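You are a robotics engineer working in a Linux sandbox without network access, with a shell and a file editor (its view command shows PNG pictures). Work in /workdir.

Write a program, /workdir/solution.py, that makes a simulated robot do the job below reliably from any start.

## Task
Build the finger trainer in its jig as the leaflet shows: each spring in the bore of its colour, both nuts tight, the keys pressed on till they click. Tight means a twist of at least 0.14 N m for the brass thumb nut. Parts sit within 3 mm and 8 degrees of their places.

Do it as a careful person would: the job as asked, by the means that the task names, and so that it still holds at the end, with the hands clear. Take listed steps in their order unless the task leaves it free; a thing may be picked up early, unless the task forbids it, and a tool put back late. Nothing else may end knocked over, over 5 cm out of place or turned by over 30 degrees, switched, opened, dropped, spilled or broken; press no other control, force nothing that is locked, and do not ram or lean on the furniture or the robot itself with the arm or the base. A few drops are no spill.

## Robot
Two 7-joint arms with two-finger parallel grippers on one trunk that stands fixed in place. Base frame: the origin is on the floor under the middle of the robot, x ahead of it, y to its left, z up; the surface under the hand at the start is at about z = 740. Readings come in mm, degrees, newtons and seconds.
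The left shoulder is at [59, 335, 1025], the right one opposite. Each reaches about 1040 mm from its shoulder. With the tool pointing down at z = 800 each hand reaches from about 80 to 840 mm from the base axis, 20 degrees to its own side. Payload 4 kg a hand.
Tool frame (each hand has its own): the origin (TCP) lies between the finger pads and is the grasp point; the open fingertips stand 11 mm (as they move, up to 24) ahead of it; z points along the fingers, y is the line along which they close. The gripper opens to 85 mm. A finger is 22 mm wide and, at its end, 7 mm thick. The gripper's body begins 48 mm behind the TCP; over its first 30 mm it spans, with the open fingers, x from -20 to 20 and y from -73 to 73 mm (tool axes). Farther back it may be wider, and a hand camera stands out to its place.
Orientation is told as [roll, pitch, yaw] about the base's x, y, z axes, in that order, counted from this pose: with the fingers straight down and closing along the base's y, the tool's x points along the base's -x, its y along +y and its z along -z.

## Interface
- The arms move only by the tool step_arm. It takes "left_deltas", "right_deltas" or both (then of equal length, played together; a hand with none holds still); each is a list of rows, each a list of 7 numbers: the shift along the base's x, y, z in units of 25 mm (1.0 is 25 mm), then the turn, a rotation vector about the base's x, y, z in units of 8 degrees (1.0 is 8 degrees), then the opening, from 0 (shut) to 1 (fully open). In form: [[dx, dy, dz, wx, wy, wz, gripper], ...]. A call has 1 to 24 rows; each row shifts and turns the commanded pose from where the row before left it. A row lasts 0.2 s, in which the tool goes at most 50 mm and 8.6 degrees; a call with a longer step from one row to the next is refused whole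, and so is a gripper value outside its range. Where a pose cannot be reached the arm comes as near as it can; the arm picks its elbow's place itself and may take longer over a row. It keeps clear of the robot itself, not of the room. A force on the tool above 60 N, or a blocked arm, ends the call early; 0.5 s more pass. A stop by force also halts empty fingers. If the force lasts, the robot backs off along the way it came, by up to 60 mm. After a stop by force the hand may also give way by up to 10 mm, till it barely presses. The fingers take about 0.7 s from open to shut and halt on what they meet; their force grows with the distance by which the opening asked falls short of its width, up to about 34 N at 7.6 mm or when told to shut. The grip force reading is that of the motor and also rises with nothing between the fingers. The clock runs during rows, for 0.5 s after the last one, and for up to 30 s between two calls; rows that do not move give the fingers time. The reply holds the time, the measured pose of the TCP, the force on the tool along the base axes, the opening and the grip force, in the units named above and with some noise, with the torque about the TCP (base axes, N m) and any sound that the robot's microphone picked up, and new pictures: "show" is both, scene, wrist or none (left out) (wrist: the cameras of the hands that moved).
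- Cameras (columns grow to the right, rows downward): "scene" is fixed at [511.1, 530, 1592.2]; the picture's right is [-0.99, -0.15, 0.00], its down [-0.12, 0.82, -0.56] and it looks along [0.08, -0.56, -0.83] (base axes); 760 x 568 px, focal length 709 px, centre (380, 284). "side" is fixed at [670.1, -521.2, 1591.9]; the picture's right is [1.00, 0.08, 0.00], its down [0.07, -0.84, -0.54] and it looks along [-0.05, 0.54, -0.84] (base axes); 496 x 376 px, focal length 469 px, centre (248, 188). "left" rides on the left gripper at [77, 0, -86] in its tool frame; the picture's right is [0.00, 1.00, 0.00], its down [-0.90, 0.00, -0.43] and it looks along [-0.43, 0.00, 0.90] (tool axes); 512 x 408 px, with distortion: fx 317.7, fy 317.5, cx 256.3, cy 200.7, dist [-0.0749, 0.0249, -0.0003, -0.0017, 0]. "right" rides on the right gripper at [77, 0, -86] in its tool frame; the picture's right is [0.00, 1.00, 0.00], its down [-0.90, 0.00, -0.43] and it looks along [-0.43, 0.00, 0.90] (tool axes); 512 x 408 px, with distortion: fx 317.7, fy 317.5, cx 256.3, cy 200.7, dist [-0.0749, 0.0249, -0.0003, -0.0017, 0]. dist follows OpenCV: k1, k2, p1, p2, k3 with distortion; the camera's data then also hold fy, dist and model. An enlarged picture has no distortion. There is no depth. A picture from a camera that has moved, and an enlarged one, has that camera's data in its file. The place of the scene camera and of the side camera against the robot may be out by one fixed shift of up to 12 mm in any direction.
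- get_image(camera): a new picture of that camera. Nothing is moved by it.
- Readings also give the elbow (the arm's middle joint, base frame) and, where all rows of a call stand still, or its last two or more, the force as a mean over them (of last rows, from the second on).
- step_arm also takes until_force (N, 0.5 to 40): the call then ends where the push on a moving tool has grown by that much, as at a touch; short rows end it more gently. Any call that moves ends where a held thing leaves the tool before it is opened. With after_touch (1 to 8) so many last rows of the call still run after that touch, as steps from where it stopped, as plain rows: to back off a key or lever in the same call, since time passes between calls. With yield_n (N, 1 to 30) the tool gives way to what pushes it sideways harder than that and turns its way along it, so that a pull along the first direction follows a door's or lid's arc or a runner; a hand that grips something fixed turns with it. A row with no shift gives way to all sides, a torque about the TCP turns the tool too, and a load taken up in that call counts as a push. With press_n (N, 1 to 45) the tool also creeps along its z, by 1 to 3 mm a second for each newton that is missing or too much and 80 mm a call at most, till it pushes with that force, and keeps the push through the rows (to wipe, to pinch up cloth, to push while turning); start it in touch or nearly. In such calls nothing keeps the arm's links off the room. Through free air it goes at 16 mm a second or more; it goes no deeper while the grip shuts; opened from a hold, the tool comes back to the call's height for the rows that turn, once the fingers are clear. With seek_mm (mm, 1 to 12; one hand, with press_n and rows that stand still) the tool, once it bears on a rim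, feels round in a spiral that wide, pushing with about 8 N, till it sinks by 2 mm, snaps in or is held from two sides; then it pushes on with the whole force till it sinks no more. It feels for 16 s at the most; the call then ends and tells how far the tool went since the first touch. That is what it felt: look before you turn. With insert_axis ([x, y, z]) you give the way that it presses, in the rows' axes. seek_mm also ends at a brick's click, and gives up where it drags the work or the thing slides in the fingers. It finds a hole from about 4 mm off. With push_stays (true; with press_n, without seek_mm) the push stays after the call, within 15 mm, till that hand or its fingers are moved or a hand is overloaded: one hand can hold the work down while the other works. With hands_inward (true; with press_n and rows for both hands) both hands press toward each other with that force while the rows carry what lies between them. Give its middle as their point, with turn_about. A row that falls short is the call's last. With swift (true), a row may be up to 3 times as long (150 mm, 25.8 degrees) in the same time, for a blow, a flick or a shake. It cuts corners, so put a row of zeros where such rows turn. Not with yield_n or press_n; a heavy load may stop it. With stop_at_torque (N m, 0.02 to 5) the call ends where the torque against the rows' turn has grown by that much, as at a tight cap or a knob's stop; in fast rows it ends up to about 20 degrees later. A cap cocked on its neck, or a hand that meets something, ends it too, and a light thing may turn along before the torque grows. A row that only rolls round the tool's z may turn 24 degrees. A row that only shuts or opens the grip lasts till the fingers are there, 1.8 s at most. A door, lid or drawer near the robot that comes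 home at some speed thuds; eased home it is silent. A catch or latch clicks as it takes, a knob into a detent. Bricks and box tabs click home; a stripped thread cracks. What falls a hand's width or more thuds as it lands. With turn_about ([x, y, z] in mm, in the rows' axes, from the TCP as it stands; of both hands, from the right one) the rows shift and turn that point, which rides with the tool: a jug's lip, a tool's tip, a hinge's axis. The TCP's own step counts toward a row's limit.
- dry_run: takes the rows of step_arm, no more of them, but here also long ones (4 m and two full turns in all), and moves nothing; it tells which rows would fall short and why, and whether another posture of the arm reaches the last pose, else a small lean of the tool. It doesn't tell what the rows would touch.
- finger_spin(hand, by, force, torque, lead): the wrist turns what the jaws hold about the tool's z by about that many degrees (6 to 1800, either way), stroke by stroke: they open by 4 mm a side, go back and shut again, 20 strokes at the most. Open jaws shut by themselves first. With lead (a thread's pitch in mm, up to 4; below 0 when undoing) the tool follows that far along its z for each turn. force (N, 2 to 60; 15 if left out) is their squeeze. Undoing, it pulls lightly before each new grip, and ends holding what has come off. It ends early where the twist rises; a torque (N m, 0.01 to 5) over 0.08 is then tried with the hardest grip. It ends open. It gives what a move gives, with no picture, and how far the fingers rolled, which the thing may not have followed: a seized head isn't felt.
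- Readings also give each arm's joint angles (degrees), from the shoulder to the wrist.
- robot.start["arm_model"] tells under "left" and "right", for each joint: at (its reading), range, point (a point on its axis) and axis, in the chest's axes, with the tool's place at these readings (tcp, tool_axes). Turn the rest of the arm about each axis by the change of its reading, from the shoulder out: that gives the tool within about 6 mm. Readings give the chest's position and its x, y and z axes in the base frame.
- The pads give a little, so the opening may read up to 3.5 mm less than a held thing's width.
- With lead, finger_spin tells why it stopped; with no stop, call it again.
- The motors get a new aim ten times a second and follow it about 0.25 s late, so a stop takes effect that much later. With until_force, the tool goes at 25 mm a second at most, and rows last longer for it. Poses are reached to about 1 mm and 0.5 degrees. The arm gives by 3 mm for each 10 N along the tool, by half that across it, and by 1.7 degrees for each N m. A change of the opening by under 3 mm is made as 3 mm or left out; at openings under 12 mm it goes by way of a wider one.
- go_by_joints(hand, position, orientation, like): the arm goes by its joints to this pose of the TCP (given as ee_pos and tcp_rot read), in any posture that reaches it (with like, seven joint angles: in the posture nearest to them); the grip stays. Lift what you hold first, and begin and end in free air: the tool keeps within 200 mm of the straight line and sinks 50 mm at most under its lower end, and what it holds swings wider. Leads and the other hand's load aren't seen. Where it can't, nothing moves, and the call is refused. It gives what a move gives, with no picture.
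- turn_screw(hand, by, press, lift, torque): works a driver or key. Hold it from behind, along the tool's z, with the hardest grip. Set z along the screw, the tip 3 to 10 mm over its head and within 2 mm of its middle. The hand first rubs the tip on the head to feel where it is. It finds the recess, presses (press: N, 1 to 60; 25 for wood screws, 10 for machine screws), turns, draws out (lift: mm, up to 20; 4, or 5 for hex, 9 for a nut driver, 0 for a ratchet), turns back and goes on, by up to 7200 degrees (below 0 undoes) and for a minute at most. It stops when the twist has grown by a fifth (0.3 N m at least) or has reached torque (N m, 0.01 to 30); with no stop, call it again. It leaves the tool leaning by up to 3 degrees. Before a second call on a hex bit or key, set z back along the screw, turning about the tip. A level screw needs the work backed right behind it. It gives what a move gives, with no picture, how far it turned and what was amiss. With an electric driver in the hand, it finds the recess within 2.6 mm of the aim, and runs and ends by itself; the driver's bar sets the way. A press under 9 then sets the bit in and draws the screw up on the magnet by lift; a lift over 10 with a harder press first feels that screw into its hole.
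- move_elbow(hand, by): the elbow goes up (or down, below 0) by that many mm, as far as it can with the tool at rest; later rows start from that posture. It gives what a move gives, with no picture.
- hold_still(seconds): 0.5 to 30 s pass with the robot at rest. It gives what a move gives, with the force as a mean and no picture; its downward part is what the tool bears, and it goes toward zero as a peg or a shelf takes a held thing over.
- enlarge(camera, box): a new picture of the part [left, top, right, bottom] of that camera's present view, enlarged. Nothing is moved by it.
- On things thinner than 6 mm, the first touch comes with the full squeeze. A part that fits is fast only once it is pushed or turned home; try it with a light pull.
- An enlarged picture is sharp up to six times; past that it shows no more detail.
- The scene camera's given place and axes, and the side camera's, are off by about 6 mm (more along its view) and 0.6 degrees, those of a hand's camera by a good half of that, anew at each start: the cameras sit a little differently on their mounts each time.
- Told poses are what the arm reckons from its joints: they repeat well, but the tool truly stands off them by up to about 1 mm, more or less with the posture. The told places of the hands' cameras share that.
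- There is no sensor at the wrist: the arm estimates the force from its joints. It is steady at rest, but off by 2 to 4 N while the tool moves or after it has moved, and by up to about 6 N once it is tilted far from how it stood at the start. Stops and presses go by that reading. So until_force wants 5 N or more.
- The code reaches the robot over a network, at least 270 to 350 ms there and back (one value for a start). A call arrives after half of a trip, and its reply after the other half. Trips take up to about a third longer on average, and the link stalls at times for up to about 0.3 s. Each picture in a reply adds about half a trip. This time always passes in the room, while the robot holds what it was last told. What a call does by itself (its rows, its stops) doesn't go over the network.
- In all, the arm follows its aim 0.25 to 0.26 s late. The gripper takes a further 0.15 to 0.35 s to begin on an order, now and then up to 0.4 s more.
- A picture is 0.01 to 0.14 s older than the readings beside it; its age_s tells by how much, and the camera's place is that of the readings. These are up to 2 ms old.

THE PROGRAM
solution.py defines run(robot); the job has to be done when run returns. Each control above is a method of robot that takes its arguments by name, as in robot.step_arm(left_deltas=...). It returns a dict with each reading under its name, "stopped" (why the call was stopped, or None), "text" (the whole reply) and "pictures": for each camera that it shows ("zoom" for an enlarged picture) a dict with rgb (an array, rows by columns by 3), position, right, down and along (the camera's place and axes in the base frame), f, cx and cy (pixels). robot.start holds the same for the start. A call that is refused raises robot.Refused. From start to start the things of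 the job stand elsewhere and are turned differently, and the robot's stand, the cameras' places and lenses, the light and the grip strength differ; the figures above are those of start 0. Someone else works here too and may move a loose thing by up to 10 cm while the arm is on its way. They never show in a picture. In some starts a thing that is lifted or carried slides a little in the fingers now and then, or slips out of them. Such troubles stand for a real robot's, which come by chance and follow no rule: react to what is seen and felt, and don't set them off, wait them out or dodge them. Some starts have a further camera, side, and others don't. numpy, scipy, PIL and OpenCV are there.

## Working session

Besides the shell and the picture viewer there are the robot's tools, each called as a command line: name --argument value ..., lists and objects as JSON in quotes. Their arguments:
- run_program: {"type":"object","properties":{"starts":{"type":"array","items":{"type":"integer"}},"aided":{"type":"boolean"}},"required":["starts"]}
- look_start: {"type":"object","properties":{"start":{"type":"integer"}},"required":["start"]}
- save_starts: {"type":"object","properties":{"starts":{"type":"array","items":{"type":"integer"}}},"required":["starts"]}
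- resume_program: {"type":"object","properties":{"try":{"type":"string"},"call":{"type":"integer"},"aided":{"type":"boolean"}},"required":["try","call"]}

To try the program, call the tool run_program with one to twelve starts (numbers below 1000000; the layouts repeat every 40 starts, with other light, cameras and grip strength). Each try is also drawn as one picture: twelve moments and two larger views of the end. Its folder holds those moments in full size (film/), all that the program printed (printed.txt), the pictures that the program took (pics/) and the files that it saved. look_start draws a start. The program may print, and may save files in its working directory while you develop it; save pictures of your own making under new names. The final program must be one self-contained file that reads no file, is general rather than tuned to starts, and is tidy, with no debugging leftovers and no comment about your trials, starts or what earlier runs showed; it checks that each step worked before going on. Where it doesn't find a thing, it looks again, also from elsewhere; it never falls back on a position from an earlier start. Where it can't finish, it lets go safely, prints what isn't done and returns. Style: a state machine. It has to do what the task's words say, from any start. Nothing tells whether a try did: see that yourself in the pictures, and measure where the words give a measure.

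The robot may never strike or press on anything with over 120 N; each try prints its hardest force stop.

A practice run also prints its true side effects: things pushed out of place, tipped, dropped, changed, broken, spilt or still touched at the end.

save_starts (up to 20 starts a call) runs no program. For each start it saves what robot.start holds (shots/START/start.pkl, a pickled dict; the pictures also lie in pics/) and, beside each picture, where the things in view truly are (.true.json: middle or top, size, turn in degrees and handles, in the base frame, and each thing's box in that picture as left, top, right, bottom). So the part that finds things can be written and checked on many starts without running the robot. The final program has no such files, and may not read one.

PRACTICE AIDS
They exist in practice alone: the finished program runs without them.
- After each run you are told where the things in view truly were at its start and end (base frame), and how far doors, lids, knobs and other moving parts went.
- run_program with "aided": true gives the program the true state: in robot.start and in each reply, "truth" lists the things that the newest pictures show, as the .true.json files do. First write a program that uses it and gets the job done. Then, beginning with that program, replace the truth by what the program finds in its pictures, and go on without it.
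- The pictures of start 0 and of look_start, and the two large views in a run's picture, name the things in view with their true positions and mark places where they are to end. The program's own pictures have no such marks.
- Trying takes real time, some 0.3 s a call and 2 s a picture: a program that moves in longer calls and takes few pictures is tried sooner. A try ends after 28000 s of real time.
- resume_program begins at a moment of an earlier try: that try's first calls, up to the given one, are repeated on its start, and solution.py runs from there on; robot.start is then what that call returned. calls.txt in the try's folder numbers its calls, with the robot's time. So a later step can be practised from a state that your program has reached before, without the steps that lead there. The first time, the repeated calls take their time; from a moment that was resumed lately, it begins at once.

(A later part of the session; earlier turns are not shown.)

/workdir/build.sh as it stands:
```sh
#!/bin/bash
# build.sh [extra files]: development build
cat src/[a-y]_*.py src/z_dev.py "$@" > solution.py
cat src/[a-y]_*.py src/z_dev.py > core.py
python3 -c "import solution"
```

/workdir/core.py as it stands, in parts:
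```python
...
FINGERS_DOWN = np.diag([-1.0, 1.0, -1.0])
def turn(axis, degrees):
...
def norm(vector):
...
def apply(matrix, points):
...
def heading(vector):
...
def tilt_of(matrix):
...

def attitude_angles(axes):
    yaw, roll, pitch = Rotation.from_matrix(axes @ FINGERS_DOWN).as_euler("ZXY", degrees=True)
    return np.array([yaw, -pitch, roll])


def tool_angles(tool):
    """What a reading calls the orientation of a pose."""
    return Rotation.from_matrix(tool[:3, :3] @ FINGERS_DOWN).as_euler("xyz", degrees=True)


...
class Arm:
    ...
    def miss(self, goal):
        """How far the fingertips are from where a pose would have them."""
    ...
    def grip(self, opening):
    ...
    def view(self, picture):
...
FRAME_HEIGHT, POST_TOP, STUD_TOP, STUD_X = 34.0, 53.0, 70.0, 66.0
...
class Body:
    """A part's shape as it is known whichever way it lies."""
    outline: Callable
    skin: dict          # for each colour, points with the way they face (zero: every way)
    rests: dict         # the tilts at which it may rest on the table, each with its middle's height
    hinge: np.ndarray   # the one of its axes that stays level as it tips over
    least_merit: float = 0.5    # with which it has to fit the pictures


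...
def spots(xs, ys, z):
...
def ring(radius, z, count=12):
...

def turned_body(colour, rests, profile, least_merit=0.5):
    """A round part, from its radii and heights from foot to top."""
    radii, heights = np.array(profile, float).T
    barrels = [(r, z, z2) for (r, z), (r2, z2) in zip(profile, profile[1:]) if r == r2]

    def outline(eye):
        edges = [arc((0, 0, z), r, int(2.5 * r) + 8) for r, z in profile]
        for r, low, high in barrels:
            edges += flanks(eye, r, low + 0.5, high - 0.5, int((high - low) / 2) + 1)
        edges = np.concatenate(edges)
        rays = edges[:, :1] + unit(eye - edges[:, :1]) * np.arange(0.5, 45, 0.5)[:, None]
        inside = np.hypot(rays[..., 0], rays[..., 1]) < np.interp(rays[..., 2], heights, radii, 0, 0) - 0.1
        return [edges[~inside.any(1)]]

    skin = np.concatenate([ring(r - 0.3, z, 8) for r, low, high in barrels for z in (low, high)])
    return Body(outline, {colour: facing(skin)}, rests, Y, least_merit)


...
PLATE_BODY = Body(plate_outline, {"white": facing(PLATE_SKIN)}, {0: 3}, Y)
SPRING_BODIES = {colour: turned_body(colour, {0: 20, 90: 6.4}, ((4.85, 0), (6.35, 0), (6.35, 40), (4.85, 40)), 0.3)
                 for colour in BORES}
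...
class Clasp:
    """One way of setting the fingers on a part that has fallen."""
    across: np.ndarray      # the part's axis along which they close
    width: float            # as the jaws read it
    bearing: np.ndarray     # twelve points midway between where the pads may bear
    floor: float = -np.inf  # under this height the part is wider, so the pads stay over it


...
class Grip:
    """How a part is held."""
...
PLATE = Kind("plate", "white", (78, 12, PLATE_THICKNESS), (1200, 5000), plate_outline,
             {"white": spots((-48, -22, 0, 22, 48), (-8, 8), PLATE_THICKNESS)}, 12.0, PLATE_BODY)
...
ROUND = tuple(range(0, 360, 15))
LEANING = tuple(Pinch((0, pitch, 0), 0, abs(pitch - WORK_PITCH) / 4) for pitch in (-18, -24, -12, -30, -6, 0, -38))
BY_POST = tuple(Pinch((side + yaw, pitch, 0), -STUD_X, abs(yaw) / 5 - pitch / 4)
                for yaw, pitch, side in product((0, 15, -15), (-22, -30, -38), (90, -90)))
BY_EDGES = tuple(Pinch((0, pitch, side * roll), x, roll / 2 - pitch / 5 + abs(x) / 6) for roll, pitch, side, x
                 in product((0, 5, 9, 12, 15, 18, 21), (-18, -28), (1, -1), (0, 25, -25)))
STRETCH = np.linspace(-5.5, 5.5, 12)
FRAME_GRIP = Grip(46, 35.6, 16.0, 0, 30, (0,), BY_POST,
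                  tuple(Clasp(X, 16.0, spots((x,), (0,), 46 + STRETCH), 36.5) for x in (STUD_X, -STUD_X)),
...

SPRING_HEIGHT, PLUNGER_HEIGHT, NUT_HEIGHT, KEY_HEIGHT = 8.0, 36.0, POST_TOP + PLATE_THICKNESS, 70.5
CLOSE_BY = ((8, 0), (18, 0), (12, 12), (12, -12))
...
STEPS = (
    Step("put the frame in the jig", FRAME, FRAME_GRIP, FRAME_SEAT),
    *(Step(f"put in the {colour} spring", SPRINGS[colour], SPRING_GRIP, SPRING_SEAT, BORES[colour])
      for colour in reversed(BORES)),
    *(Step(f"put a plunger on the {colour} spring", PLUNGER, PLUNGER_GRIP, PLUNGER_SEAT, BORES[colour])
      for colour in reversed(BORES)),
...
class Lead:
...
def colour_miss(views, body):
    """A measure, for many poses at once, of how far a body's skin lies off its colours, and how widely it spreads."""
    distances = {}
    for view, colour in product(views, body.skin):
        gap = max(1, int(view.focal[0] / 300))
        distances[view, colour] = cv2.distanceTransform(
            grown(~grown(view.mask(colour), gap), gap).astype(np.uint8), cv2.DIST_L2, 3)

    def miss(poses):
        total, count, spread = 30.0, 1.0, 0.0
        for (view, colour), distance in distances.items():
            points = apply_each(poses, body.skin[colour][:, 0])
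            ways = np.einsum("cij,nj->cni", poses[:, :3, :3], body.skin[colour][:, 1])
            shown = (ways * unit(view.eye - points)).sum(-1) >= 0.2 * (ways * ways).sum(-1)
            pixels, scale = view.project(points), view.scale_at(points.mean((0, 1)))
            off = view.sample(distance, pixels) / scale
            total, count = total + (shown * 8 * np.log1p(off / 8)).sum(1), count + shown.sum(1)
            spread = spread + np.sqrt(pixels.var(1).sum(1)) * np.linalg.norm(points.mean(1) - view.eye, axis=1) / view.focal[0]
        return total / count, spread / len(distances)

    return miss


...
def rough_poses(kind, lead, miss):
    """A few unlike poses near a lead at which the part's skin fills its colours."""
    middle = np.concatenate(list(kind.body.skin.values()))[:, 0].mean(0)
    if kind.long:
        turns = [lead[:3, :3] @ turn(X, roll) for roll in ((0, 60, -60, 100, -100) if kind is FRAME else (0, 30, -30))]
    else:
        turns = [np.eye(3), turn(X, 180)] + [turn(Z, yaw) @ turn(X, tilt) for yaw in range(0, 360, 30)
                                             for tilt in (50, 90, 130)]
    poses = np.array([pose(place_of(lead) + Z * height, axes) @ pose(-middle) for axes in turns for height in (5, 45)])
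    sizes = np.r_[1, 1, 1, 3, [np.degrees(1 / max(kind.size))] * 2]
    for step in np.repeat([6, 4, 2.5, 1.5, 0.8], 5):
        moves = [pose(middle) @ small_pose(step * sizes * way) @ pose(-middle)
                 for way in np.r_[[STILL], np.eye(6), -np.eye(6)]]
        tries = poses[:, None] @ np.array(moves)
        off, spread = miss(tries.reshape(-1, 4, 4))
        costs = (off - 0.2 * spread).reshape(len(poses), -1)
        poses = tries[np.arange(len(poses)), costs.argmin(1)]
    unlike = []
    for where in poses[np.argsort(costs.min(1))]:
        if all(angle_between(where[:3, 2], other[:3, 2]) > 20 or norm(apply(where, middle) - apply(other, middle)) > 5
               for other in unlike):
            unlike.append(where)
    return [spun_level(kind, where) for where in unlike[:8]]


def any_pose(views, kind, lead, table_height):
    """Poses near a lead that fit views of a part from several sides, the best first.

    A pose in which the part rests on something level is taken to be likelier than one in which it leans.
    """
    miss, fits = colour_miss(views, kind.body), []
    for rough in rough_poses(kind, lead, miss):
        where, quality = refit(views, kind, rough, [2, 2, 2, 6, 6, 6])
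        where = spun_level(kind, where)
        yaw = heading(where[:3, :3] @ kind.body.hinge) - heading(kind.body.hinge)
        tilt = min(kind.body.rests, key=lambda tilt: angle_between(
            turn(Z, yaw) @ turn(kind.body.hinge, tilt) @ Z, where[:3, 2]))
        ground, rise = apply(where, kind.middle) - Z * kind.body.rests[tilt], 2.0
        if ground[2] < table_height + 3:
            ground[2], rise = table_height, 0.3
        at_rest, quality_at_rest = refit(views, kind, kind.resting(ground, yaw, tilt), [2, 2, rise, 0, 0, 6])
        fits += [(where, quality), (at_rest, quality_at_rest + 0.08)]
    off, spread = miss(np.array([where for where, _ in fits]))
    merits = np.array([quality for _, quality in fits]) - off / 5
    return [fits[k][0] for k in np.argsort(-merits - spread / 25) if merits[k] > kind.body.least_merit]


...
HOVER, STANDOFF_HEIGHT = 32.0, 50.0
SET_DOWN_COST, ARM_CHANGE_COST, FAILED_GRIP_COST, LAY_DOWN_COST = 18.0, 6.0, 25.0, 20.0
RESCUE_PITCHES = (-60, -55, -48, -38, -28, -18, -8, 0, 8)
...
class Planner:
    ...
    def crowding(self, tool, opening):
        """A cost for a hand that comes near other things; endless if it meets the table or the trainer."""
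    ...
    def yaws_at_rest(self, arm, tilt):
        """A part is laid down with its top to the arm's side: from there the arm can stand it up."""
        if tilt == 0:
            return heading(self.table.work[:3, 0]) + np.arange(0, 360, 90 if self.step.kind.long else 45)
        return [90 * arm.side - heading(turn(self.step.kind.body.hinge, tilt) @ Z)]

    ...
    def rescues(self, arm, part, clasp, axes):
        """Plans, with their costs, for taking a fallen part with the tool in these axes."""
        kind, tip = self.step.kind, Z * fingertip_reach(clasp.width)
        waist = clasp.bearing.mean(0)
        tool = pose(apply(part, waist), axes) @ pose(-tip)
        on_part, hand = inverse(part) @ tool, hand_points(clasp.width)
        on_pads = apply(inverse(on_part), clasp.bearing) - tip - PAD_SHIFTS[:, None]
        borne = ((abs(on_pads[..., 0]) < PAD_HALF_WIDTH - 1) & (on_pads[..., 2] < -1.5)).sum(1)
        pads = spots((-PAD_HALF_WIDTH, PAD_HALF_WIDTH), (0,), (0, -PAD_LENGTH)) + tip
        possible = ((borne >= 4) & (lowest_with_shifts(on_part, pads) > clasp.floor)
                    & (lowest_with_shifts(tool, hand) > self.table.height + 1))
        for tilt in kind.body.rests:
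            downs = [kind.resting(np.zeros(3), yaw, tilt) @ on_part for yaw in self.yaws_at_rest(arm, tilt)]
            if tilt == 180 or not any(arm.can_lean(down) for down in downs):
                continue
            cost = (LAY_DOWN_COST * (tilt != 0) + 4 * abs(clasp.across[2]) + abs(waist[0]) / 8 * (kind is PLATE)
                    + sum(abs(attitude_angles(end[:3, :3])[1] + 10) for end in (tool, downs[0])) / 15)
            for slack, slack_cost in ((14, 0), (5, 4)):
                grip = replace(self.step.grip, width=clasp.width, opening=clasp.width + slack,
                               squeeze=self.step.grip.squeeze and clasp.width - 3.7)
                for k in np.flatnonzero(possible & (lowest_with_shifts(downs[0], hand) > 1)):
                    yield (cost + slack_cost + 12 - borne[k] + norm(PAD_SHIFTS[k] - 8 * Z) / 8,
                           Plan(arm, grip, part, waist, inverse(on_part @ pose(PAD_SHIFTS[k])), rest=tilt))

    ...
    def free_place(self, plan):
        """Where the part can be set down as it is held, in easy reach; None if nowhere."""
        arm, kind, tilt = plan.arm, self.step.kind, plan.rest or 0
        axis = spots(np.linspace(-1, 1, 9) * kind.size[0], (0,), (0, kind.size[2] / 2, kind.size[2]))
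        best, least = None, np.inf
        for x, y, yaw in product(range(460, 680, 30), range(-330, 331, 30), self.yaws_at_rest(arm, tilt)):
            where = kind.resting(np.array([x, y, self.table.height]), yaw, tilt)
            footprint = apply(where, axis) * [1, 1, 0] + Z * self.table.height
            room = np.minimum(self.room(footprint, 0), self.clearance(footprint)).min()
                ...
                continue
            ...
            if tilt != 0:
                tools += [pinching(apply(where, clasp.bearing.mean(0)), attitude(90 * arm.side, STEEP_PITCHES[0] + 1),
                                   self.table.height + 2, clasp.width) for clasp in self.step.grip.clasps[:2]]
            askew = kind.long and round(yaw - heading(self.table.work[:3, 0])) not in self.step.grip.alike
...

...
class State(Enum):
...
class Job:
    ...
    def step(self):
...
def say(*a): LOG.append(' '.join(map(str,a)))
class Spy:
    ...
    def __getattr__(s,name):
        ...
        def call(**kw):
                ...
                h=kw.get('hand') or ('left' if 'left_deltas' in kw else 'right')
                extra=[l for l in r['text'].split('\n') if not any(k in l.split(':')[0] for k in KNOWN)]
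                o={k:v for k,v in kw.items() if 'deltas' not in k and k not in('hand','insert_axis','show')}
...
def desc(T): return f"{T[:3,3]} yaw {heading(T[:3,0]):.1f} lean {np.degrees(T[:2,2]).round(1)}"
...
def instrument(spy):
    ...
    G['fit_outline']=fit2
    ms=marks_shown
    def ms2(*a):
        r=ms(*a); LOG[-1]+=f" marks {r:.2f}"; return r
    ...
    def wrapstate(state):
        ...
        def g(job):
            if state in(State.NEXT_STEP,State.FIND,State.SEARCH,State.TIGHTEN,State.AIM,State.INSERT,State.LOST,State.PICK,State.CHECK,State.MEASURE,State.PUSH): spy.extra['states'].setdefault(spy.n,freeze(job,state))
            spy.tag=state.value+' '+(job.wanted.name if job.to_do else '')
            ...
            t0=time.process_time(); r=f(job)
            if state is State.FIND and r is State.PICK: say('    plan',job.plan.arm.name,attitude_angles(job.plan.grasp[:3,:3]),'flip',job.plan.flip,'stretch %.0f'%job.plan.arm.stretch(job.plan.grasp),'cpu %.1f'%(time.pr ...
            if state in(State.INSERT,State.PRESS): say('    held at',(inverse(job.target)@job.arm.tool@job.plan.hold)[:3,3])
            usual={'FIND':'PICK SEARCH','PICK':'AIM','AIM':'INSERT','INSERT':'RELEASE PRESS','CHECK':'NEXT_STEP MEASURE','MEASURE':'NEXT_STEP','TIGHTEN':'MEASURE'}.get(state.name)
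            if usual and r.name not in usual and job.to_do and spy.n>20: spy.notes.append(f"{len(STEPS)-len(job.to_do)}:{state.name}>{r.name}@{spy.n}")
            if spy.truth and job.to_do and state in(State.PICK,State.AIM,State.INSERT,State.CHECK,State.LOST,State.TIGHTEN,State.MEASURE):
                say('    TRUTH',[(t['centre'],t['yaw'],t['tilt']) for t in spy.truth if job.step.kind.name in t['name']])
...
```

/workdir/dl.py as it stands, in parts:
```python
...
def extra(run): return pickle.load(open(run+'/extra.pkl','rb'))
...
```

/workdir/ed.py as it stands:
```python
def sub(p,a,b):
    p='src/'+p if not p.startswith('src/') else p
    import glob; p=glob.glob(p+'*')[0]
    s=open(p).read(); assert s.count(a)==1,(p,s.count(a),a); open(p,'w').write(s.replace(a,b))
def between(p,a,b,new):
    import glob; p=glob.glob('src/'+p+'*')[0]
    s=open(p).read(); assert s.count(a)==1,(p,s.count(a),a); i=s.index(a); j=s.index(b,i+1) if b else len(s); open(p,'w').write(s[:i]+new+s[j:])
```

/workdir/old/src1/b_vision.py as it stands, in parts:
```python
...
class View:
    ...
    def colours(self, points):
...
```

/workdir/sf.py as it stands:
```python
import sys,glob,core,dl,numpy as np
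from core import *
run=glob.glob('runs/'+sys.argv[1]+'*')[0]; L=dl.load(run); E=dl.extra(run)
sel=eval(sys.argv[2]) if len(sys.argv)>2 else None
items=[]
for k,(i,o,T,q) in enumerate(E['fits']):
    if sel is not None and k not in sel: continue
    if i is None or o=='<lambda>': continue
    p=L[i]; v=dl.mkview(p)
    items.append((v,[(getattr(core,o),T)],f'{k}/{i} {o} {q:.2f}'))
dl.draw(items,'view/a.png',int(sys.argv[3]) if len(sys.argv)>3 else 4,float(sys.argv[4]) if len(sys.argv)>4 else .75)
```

View /workdir/view/a.png

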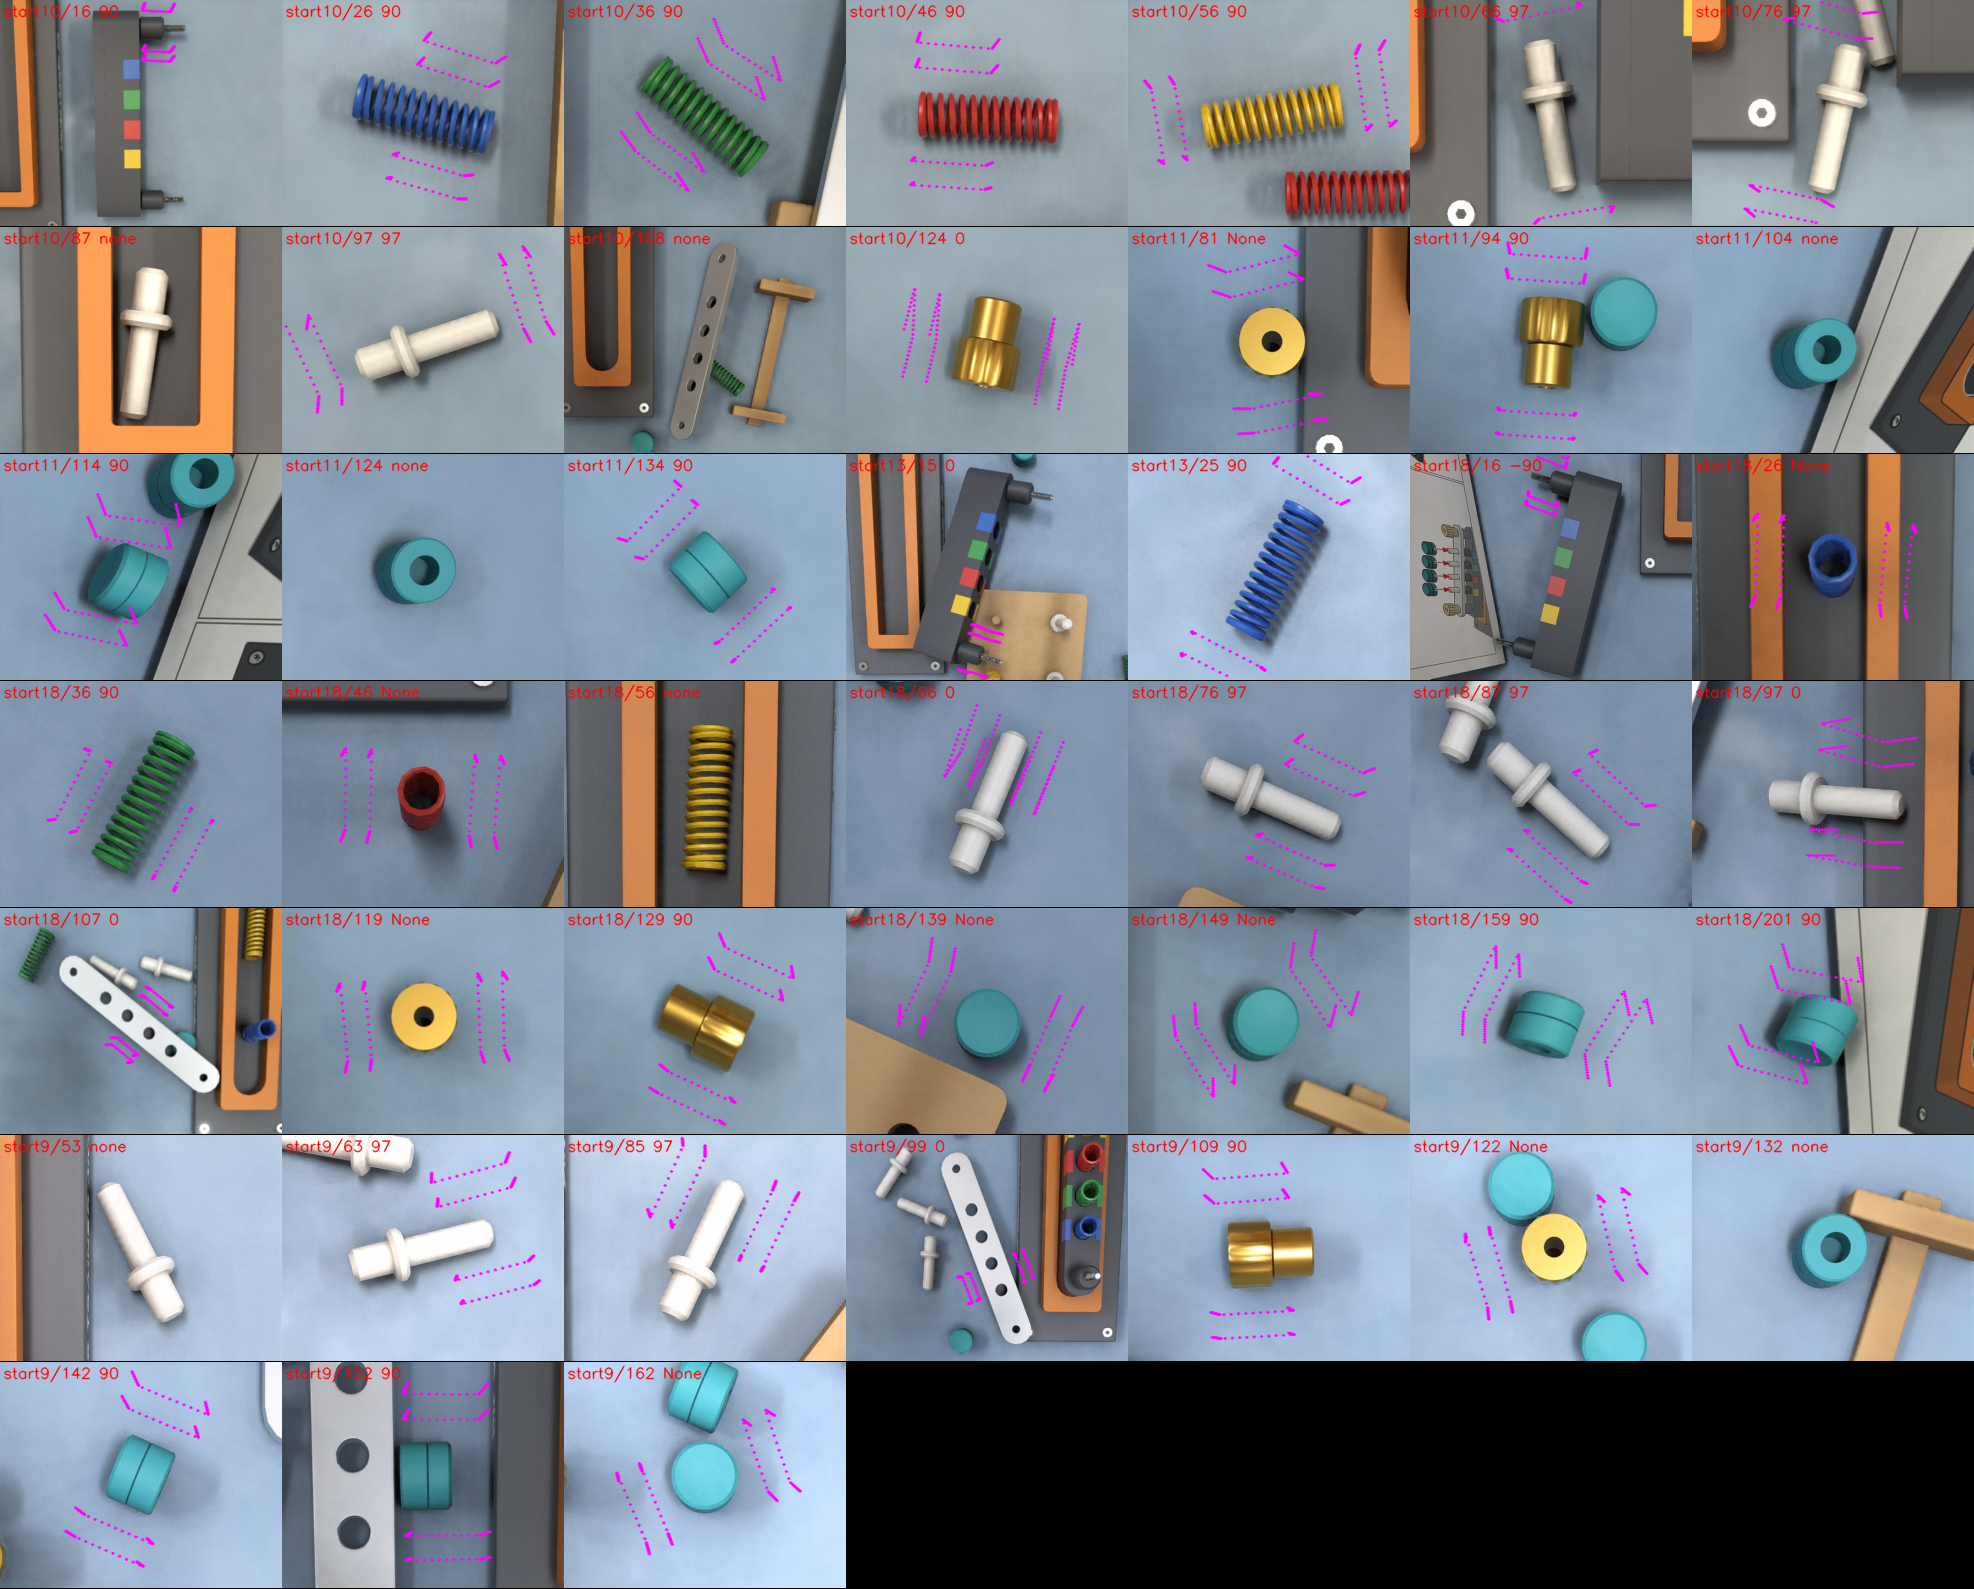

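```bash
cd /workdir && python3 - <<'E'
from ed import *
between('a','def attitude_angles','def tool_angles','''def attitude_angles(axes):
    x, y, z = (axes @ FINGERS_DOWN).T
    return np.degrees([np.arctan2(-y[0], y[1]), np.arctan2(x[2], z[2]), np.arcsin(np.clip(y[2], -1, 1))])


''')
sub('d','''    least_merit: float = 0.5    # with which it has to fit the pictures
''','''    coiled: bool = False    # its edges are broken, so it is known more by how it fills its colour
''')
sub('d','profile, least_merit=0.5):','profile, coiled=False):')
sub('d','rests, Y, least_merit)','rests, Y, coiled)')
sub('d','(4.85, 40)), 0.3)','(4.85, 40)), True)')
sub('e','''            spread = spread + np.sqrt(pixels.var(1).sum(1)) * np.linalg.norm(points.mean(1) - view.eye, axis=1) / view.focal[0]
        return total / count, spread / len(distances)''','''            spread += np.sqrt(pixels.var(1).sum(1)) * np.linalg.norm(points.mean(1) - view.eye, axis=1) / view.focal[0]
        return total / count - body.coiled * 0.2 * (spread / len(distances) - 15)''')
sub('e','''of how far a body's skin lies off its colours, and how widely it spreads."""''','''of about how many mm a body's skin lies off its colours."""''')
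sub('e','''        off, spread = miss(tries.reshape(-1, 4, 4))
        costs = (off - 0.2 * spread).reshape(len(poses), -1)
''','''        costs = miss(tries.reshape(-1, 4, 4)).reshape(len(poses), -1)
''')
sub('e','''    off, spread = miss(np.array([where for where, _ in fits]))
    merits = np.array([quality for _, quality in fits]) - off / 5
    return [fits[k][0] for k in np.argsort(-merits - spread / 25) if merits[k] > kind.body.least_merit]''',
'''    poses, qualities = map(np.array, zip(*fits))
    merits = qualities - miss(poses) / 5
    return [poses[k] for k in np.argsort(-merits) if merits[k] > 0.5]''')
sub('e','''    floor: float = -np.inf  # under''','''    cost: float = 0.0
    floor: float = -np.inf  # under''')
between('e','FRAME_GRIP = Grip(','SPRING_HEIGHT, PLUNGER_HEIGHT','''FRAME_CLASPS = tuple(Clasp(X, 16.0, spots((x,), (0,), 46 + STRETCH), 0, 36.5) for x in (STUD_X, -STUD_X))
SPRING_CLASPS = (*(Clasp(Y, 12.7, spots((0,), (0,), z + STRETCH)) for z in (28, 12)), Clasp(Z, 39.7, ring(5.5, 20), 6))
PLUNGER_CLASPS = (Clasp(Y, 7.6, spots((0,), (0,), 32 + STRETCH), 0, 18.5),
                  Clasp(Y, 14.7, ring(2.5, 0) @ turn(X, 90) + 14 * Z, 5), Clasp(Z, 41.7, ring(2.5, 21), 6))
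PLATE_CLASPS = tuple(Clasp(Y, 24.5, spots(x + STRETCH, (0,), 4), abs(x) / 8) for x in (0, 25, -25, 50, -50))
NUT_CLASPS = (Clasp(Y, 18.2, spots((0,), (0,), 18 + STRETCH)), Clasp(Z, 24.2, ring(5, 12), 3))
KEY_CLASPS = (Clasp(Y, 18.8, spots((0,), (0,), 7 + STRETCH)), Clasp(Z, 14.0, ring(6, 7), 3))
FRAME_GRIP = Grip(46, 35.6, 16.0, 0, 30, (0,), BY_POST, FRAME_CLASPS, (0.5, 1, 1, 3, 3, 3))
SPRING_GRIP = Grip(33, 26.8, 12.7, 9, 28, ROUND, LEANING, SPRING_CLASPS)
PLUNGER_GRIP = Grip(34, 25.5, 7.6, 0, 24, ROUND, LEANING, PLUNGER_CLASPS)
PLATE_GRIP = Grip(3, -4.0, 24.5, 0, 37, (0, 180), BY_EDGES, PLATE_CLASPS, (1, 0.5, 1, 0, 3, 1.5))
NUT_GRIP = Grip(17, 8.5, 18.2, 0, 32, ROUND, LEANING, NUT_CLASPS)
KEY_GRIP = Grip(7, 1.6, 18.8, 0, 32, ROUND, LEANING, KEY_CLASPS)

''')
sub('f','''        if tilt == 0:
            return heading(self''','''        if tilt % 180 == 0:
            return heading(self''')
sub('f','if tilt == 180 or not any(','if not any(')
sub('f','''(LAY_DOWN_COST * (tilt != 0) + 4 * abs(clasp.across[2]) + abs(waist[0]) / 8 * (kind is PLATE)''','''(QUARTER_TURN_COST * abs(tilt) / 90 + clasp.cost''')
sub('f','FAILED_GRIP_COST, LAY_DOWN_COST =','FAILED_GRIP_COST, QUARTER_TURN_COST =')
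sub('f','for clasp in self.step.grip.clasps[:2]]','for clasp in self.step.grip.clasps[:1 + kind.long]]')
sub('z','State.PICK,State.CHECK,State.MEASURE,State.PUSH): spy','State.PICK,State.CHECK,State.MEASURE,State.PUSH,State.SET_DOWN): spy')
sub('z',"if state is State.FIND and r is State.PICK: say('    plan',","if state in(State.FIND,State.SURVEY) and r is State.PICK: say('    plan',desc(job.plan.part),'tilt %.0f'%tilt_of(job.plan.part),'rest',job.plan.rest,'w',job.plan.grip.width,job.plan.grip.opening,'crowd %.1f'%job.planner.crowding(job.plan.grasp,job.plan.grip.opening),")
sub('z',"State.LOST,State.TIGHTEN,State.MEASURE):","State.LOST,State.TIGHTEN,State.MEASURE,State.SURVEY):")
sub('z',"'FIND':'PICK SEARCH',","'FIND':'PICK SEARCH SURVEY','SURVEY':'PICK','SET_DOWN':'FIND',")
sub('z',"""spy.notes.append(f"{len(STEPS)-len(job.to_do)}:{state.name}>{r.name}@{spy.n}")""","""spy.notes.append(f"{len(STEPS)-len(job.to_do)}:{state.name}>{r.name}@{spy.n}" if r is not State.SET_DOWN or state is not State.PICK else f"{len(STEPS)-len(job.to_do)}:({tilt_of(job.plan.part):.0f}>{job.plan.rest})")""")
sub('z',"""    ms=marks_shown
""","""    ap=any_pose
    def ap2(views,kind,*a):
        G['fit_outline']=fit; r=ap(views,kind,*a); G['fit_outline']=fit2
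        for v in views[1:2]: spy.extra['fits'].append((v.index,'body:'+kind.name,r[0] if r else a[0],float(bool(r))))
        say(f"    fit{len(spy.extra['fits'])-1} pic{views[1].index} any_pose lead",a[0][:3,3],[(apply(T,kind.middle).round(1).tolist(),round(tilt_of(T))) for T in r[:3]]); return r
    G['any_pose']=ap2
    rf=refit
    def rf2(views,kind,*a):
        n=len(spy.extra['fits']); r=rf(views,kind,*a); F=spy.extra['fits']; F[n:]=[(i,'body:'+kind.name,T,q) for i,o,T,q in F[n:]]; return r
    G['refit']=rf2
    ms=marks_shown
""")
E
sed -i "s/items.append((v,\[(getattr(core,o),T)\]/items.append((v,[({k.name:k for k in (FRAME,PLATE,PLUNGER,NUT,KEY,*SPRINGS.values())}[o[5:]].body.outline if o[:5]=='body:' else getattr(core,o),T)]/" sf.py
./build.sh && python3 t21.py spring,plunger,key 7 0.55 | grep -E "NO|180/|spring|9/53|9/75|10/76"; grep -n -B6 -A3 "^LOST" runs/017_start8/trace.txt runs/018_start11/trace.txt | cut -c1-330
```

```text
start10/26  spring  [654. 213. 747.] tilt 90/90 l [165.  -8.  -0.] w12.7 o14 rest 90 crowd 0.0 0.1s -> [670. 210. 746.] [-90.  -8.   0.] 0.0s
start10/36  spring  [783. -80. 747.] tilt 90/90 r [140. -28.   0.] w12.7 o14 rest 90 crowd 0.0 0.1s -> [520.   0. 746.] [-90. -28.  -0.] 0.0s
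start10/46  spring  [681. 169. 747.] tilt 90/90 l [177.  -8.   0.] w12.7 o14 rest 90 crowd 0.4 0.1s -> [460. 120. 746.] [-90.  -8.  -0.] 0.0s
start10/56  spring  [705. 165. 747.] tilt 90/90 l [-171.    0.    0.] w12.7 o14 rest 90 crowd 0.7 0.2s -> [490.  90. 746.] [90.  0. -0.] 0.0s
start10/76 plunger  [647. 108. 746.] tilt 97/97 l [167. -18.   7.] w41.7 o5 rest 97 crowd 14.9 0.3s -> [520.  90. 747.] [-180.  -18.    7.] 0.0s
start10/87 plunger  [704.  55. 756.] tilt 97/97  NO PLAN 0.3s
start11/104 key  [896. -22. 747.] tilt 180/180 r [171. -38.  -0.] w18.8 o14 rest 180 crowd 18.4 0.5s -> [610.  30. 748.] [-90. -38.  -0.] 0.6s
start11/124 key  [ 846. -282.  747.] tilt 180/180 r [-154.  -18.    0.] w18.8 o14 rest 180 crowd 0.0 0.2s -> [ 670. -330.  748.] [-135.  -18.   -0.] 0.7s
start13/25  spring  [797.  57. 747.] tilt 92/90 r [-118.  -28.    0.] w12.7 o14 rest 90 crowd 0.0 0.0s -> [520.   0. 746.] [-90. -26.  -0.] 0.0s
start18/26  spring  [702. -31. 770.] tilt 0/0 r [-94. -18.   0.] w12.7 o15 rest None crowd 0.0 0.0s
start18/36  spring  [534.  31. 747.] tilt 90/90 l [61. -8. -0.] w12.7 o14 rest 90 crowd 0.0 0.1s -> [520.  30. 746.] [-90.  -8.  -0.] 0.0s
start18/46  spring  [686. 145. 760.] tilt 0/0 l [ 88. -18.  -0.] w12.7 o15 rest None crowd 0.0 0.0s
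start18/56  spring  [698.  46. 757.] tilt 90/90  NO PLAN 0.8s
start18/97 plunger  NO POSE
start9/53 plunger  [645. -13. 746.] tilt 97/97 r [-62.  -8.  -0.] w14.7 o5 rest 97 crowd 0.6 0.5s -> [550.   0. 748.] [-90.  -8.   0.] 0.1s
start9/75 plunger  NO POSE
start9/132 key  [807.  17. 747.] tilt 180/180 l [-178.  -18.    0.] w18.8 o14 rest 180 crowd 2.2 1.6s -> [490. -30. 748.] [ 90. -18.  -0.] 0.4s
runs/017_start8/trace.txt-251-  #154 228.3 l  1x [0. 0. 0.]  -> [621.6, 279.3, 796.0] [0.0, 17.8, 90.1] F[-0.4, 1.5, -0.4] w8.1  
runs/017_start8/trace.txt-252-  #155 229.7 l  3x [ 0.  0. 32.]  -> [621.9, 280.0, 829.1] [-0.1, 17.8, 90.0] F[-1.2, 0.9, -1.0] w8.1  
runs/017_start8/trace.txt-253-    TRUTH [([625.0, 325.0, 765.0], -94.0, 0), ([622.0, 275.0, 798.0], -94.0, 0), ([701.0, -12.0, 807.0], -95.0, 0), ([701.0, -34.0, 807.0], -95.0, 0)]
runs/017_start8/trace.txt-254-AIM [put a plunger on the red spring] call 155 t=230
runs/017_start8/trace.txt-255-  #156 232.9 l  12x [  78.4 -255.9   71.6]  -> [699.5, 23.8, 899.3] [0.1, 17.8, 90.1] F[-1.5, 0.8, -0.4] w0.0 stopped in row 12 (left hand): the held thing left the tool heard: thud
runs/017_start8/trace.txt-256-    TRUTH [([625.0, 325.0, 765.0], -94.0, 0), ([684.0, 118.0, 756.0], 153.0, 98), ([701.0, -12.0, 807.0], -95.0, 0), ([701.0, -34.0, 807.0], -95.0, 0)]
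runs/017_start8/trace.txt:257:LOST [put a plunger on the red spring] call 156 t=233
runs/017_start8/trace.txt-258-  #157 234.5 l  1x [0. 0. 0.]  -> [699.5, 23.7, 899.1] [0.1, 17.8, 90.1] F[-1.3, 0.4, -0.3] w23.9  
runs/017_start8/trace.txt-259-  #158 236.2 l  4x [ 1.  74.5 33.5]  -> [700.3, 98.3, 932.8] [0.1, 18.0, 90.1] F[-1.4, 0.5, -0.1] w23.9  
runs/017_start8/trace.txt-260-    TRUTH [([625.0, 325.0, 765.0], -94.0, 0), ([685.0, 120.0, 753.0], 122.0, 121), ([701.0, -12.0, 807.0], -95.0, 0), ([701.0, -34.0, 807.0], -95.0, 0)]
--
runs/018_start11/trace.txt-98-  #66 101.6 l  1x [0. 0. 0.]  -> [583.5, 157.8, 809.5] [0.2, 18.1, 90.0] F[0.7, 0.7, -0.9] w13.3  
runs/018_start11/trace.txt-99-  #67 103.0 l  3x [ 0.  0. 32.]  -> [583.7, 158.0, 841.8] [0.2, 18.1, 90.0] F[0.1, 1.0, -3.0] w13.3  
runs/018_start11/trace.txt-100-    TRUTH [([584.0, 151.0, 808.0], -117.0, 1)]
runs/018_start11/trace.txt-101-AIM [put in the green spring] call 67 t=103
runs/018_start11/trace.txt-102-  #68 104.5 l  9x [ 117.  -154.2   45.8]  -> [613.5, 118.8, 887.9] [0.3, 18.0, 90.0] F[-0.7, -1.9, -0.8] w9.6 stopped in row 4 (left hand): the held thing left the tool 
runs/018_start11/trace.txt-103-    TRUTH [([584.0, 152.0, 776.0], -100.0, 0)]
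runs/018_start11/trace.txt:104:LOST [put in the green spring] call 68 t=104
runs/018_start11/trace.txt-105-  #69 105.9 l  1x [0. 0. 0.]  -> [613.7, 118.6, 887.8] [0.3, 17.9, 90.0] F[-0.1, -1.2, -0.6] w28.4  
runs/018_start11/trace.txt-106-  #70 107.8 l  5x [-4.3 74.2 37. ]  -> [609.7, 192.4, 924.9] [0.0, 18.0, 89.8] F[-0.7, -0.9, -0.1] w28.4  
runs/018_start11/trace.txt-107-    TRUTH [([584.0, 152.0, 776.0], -100.0, 0)]
```

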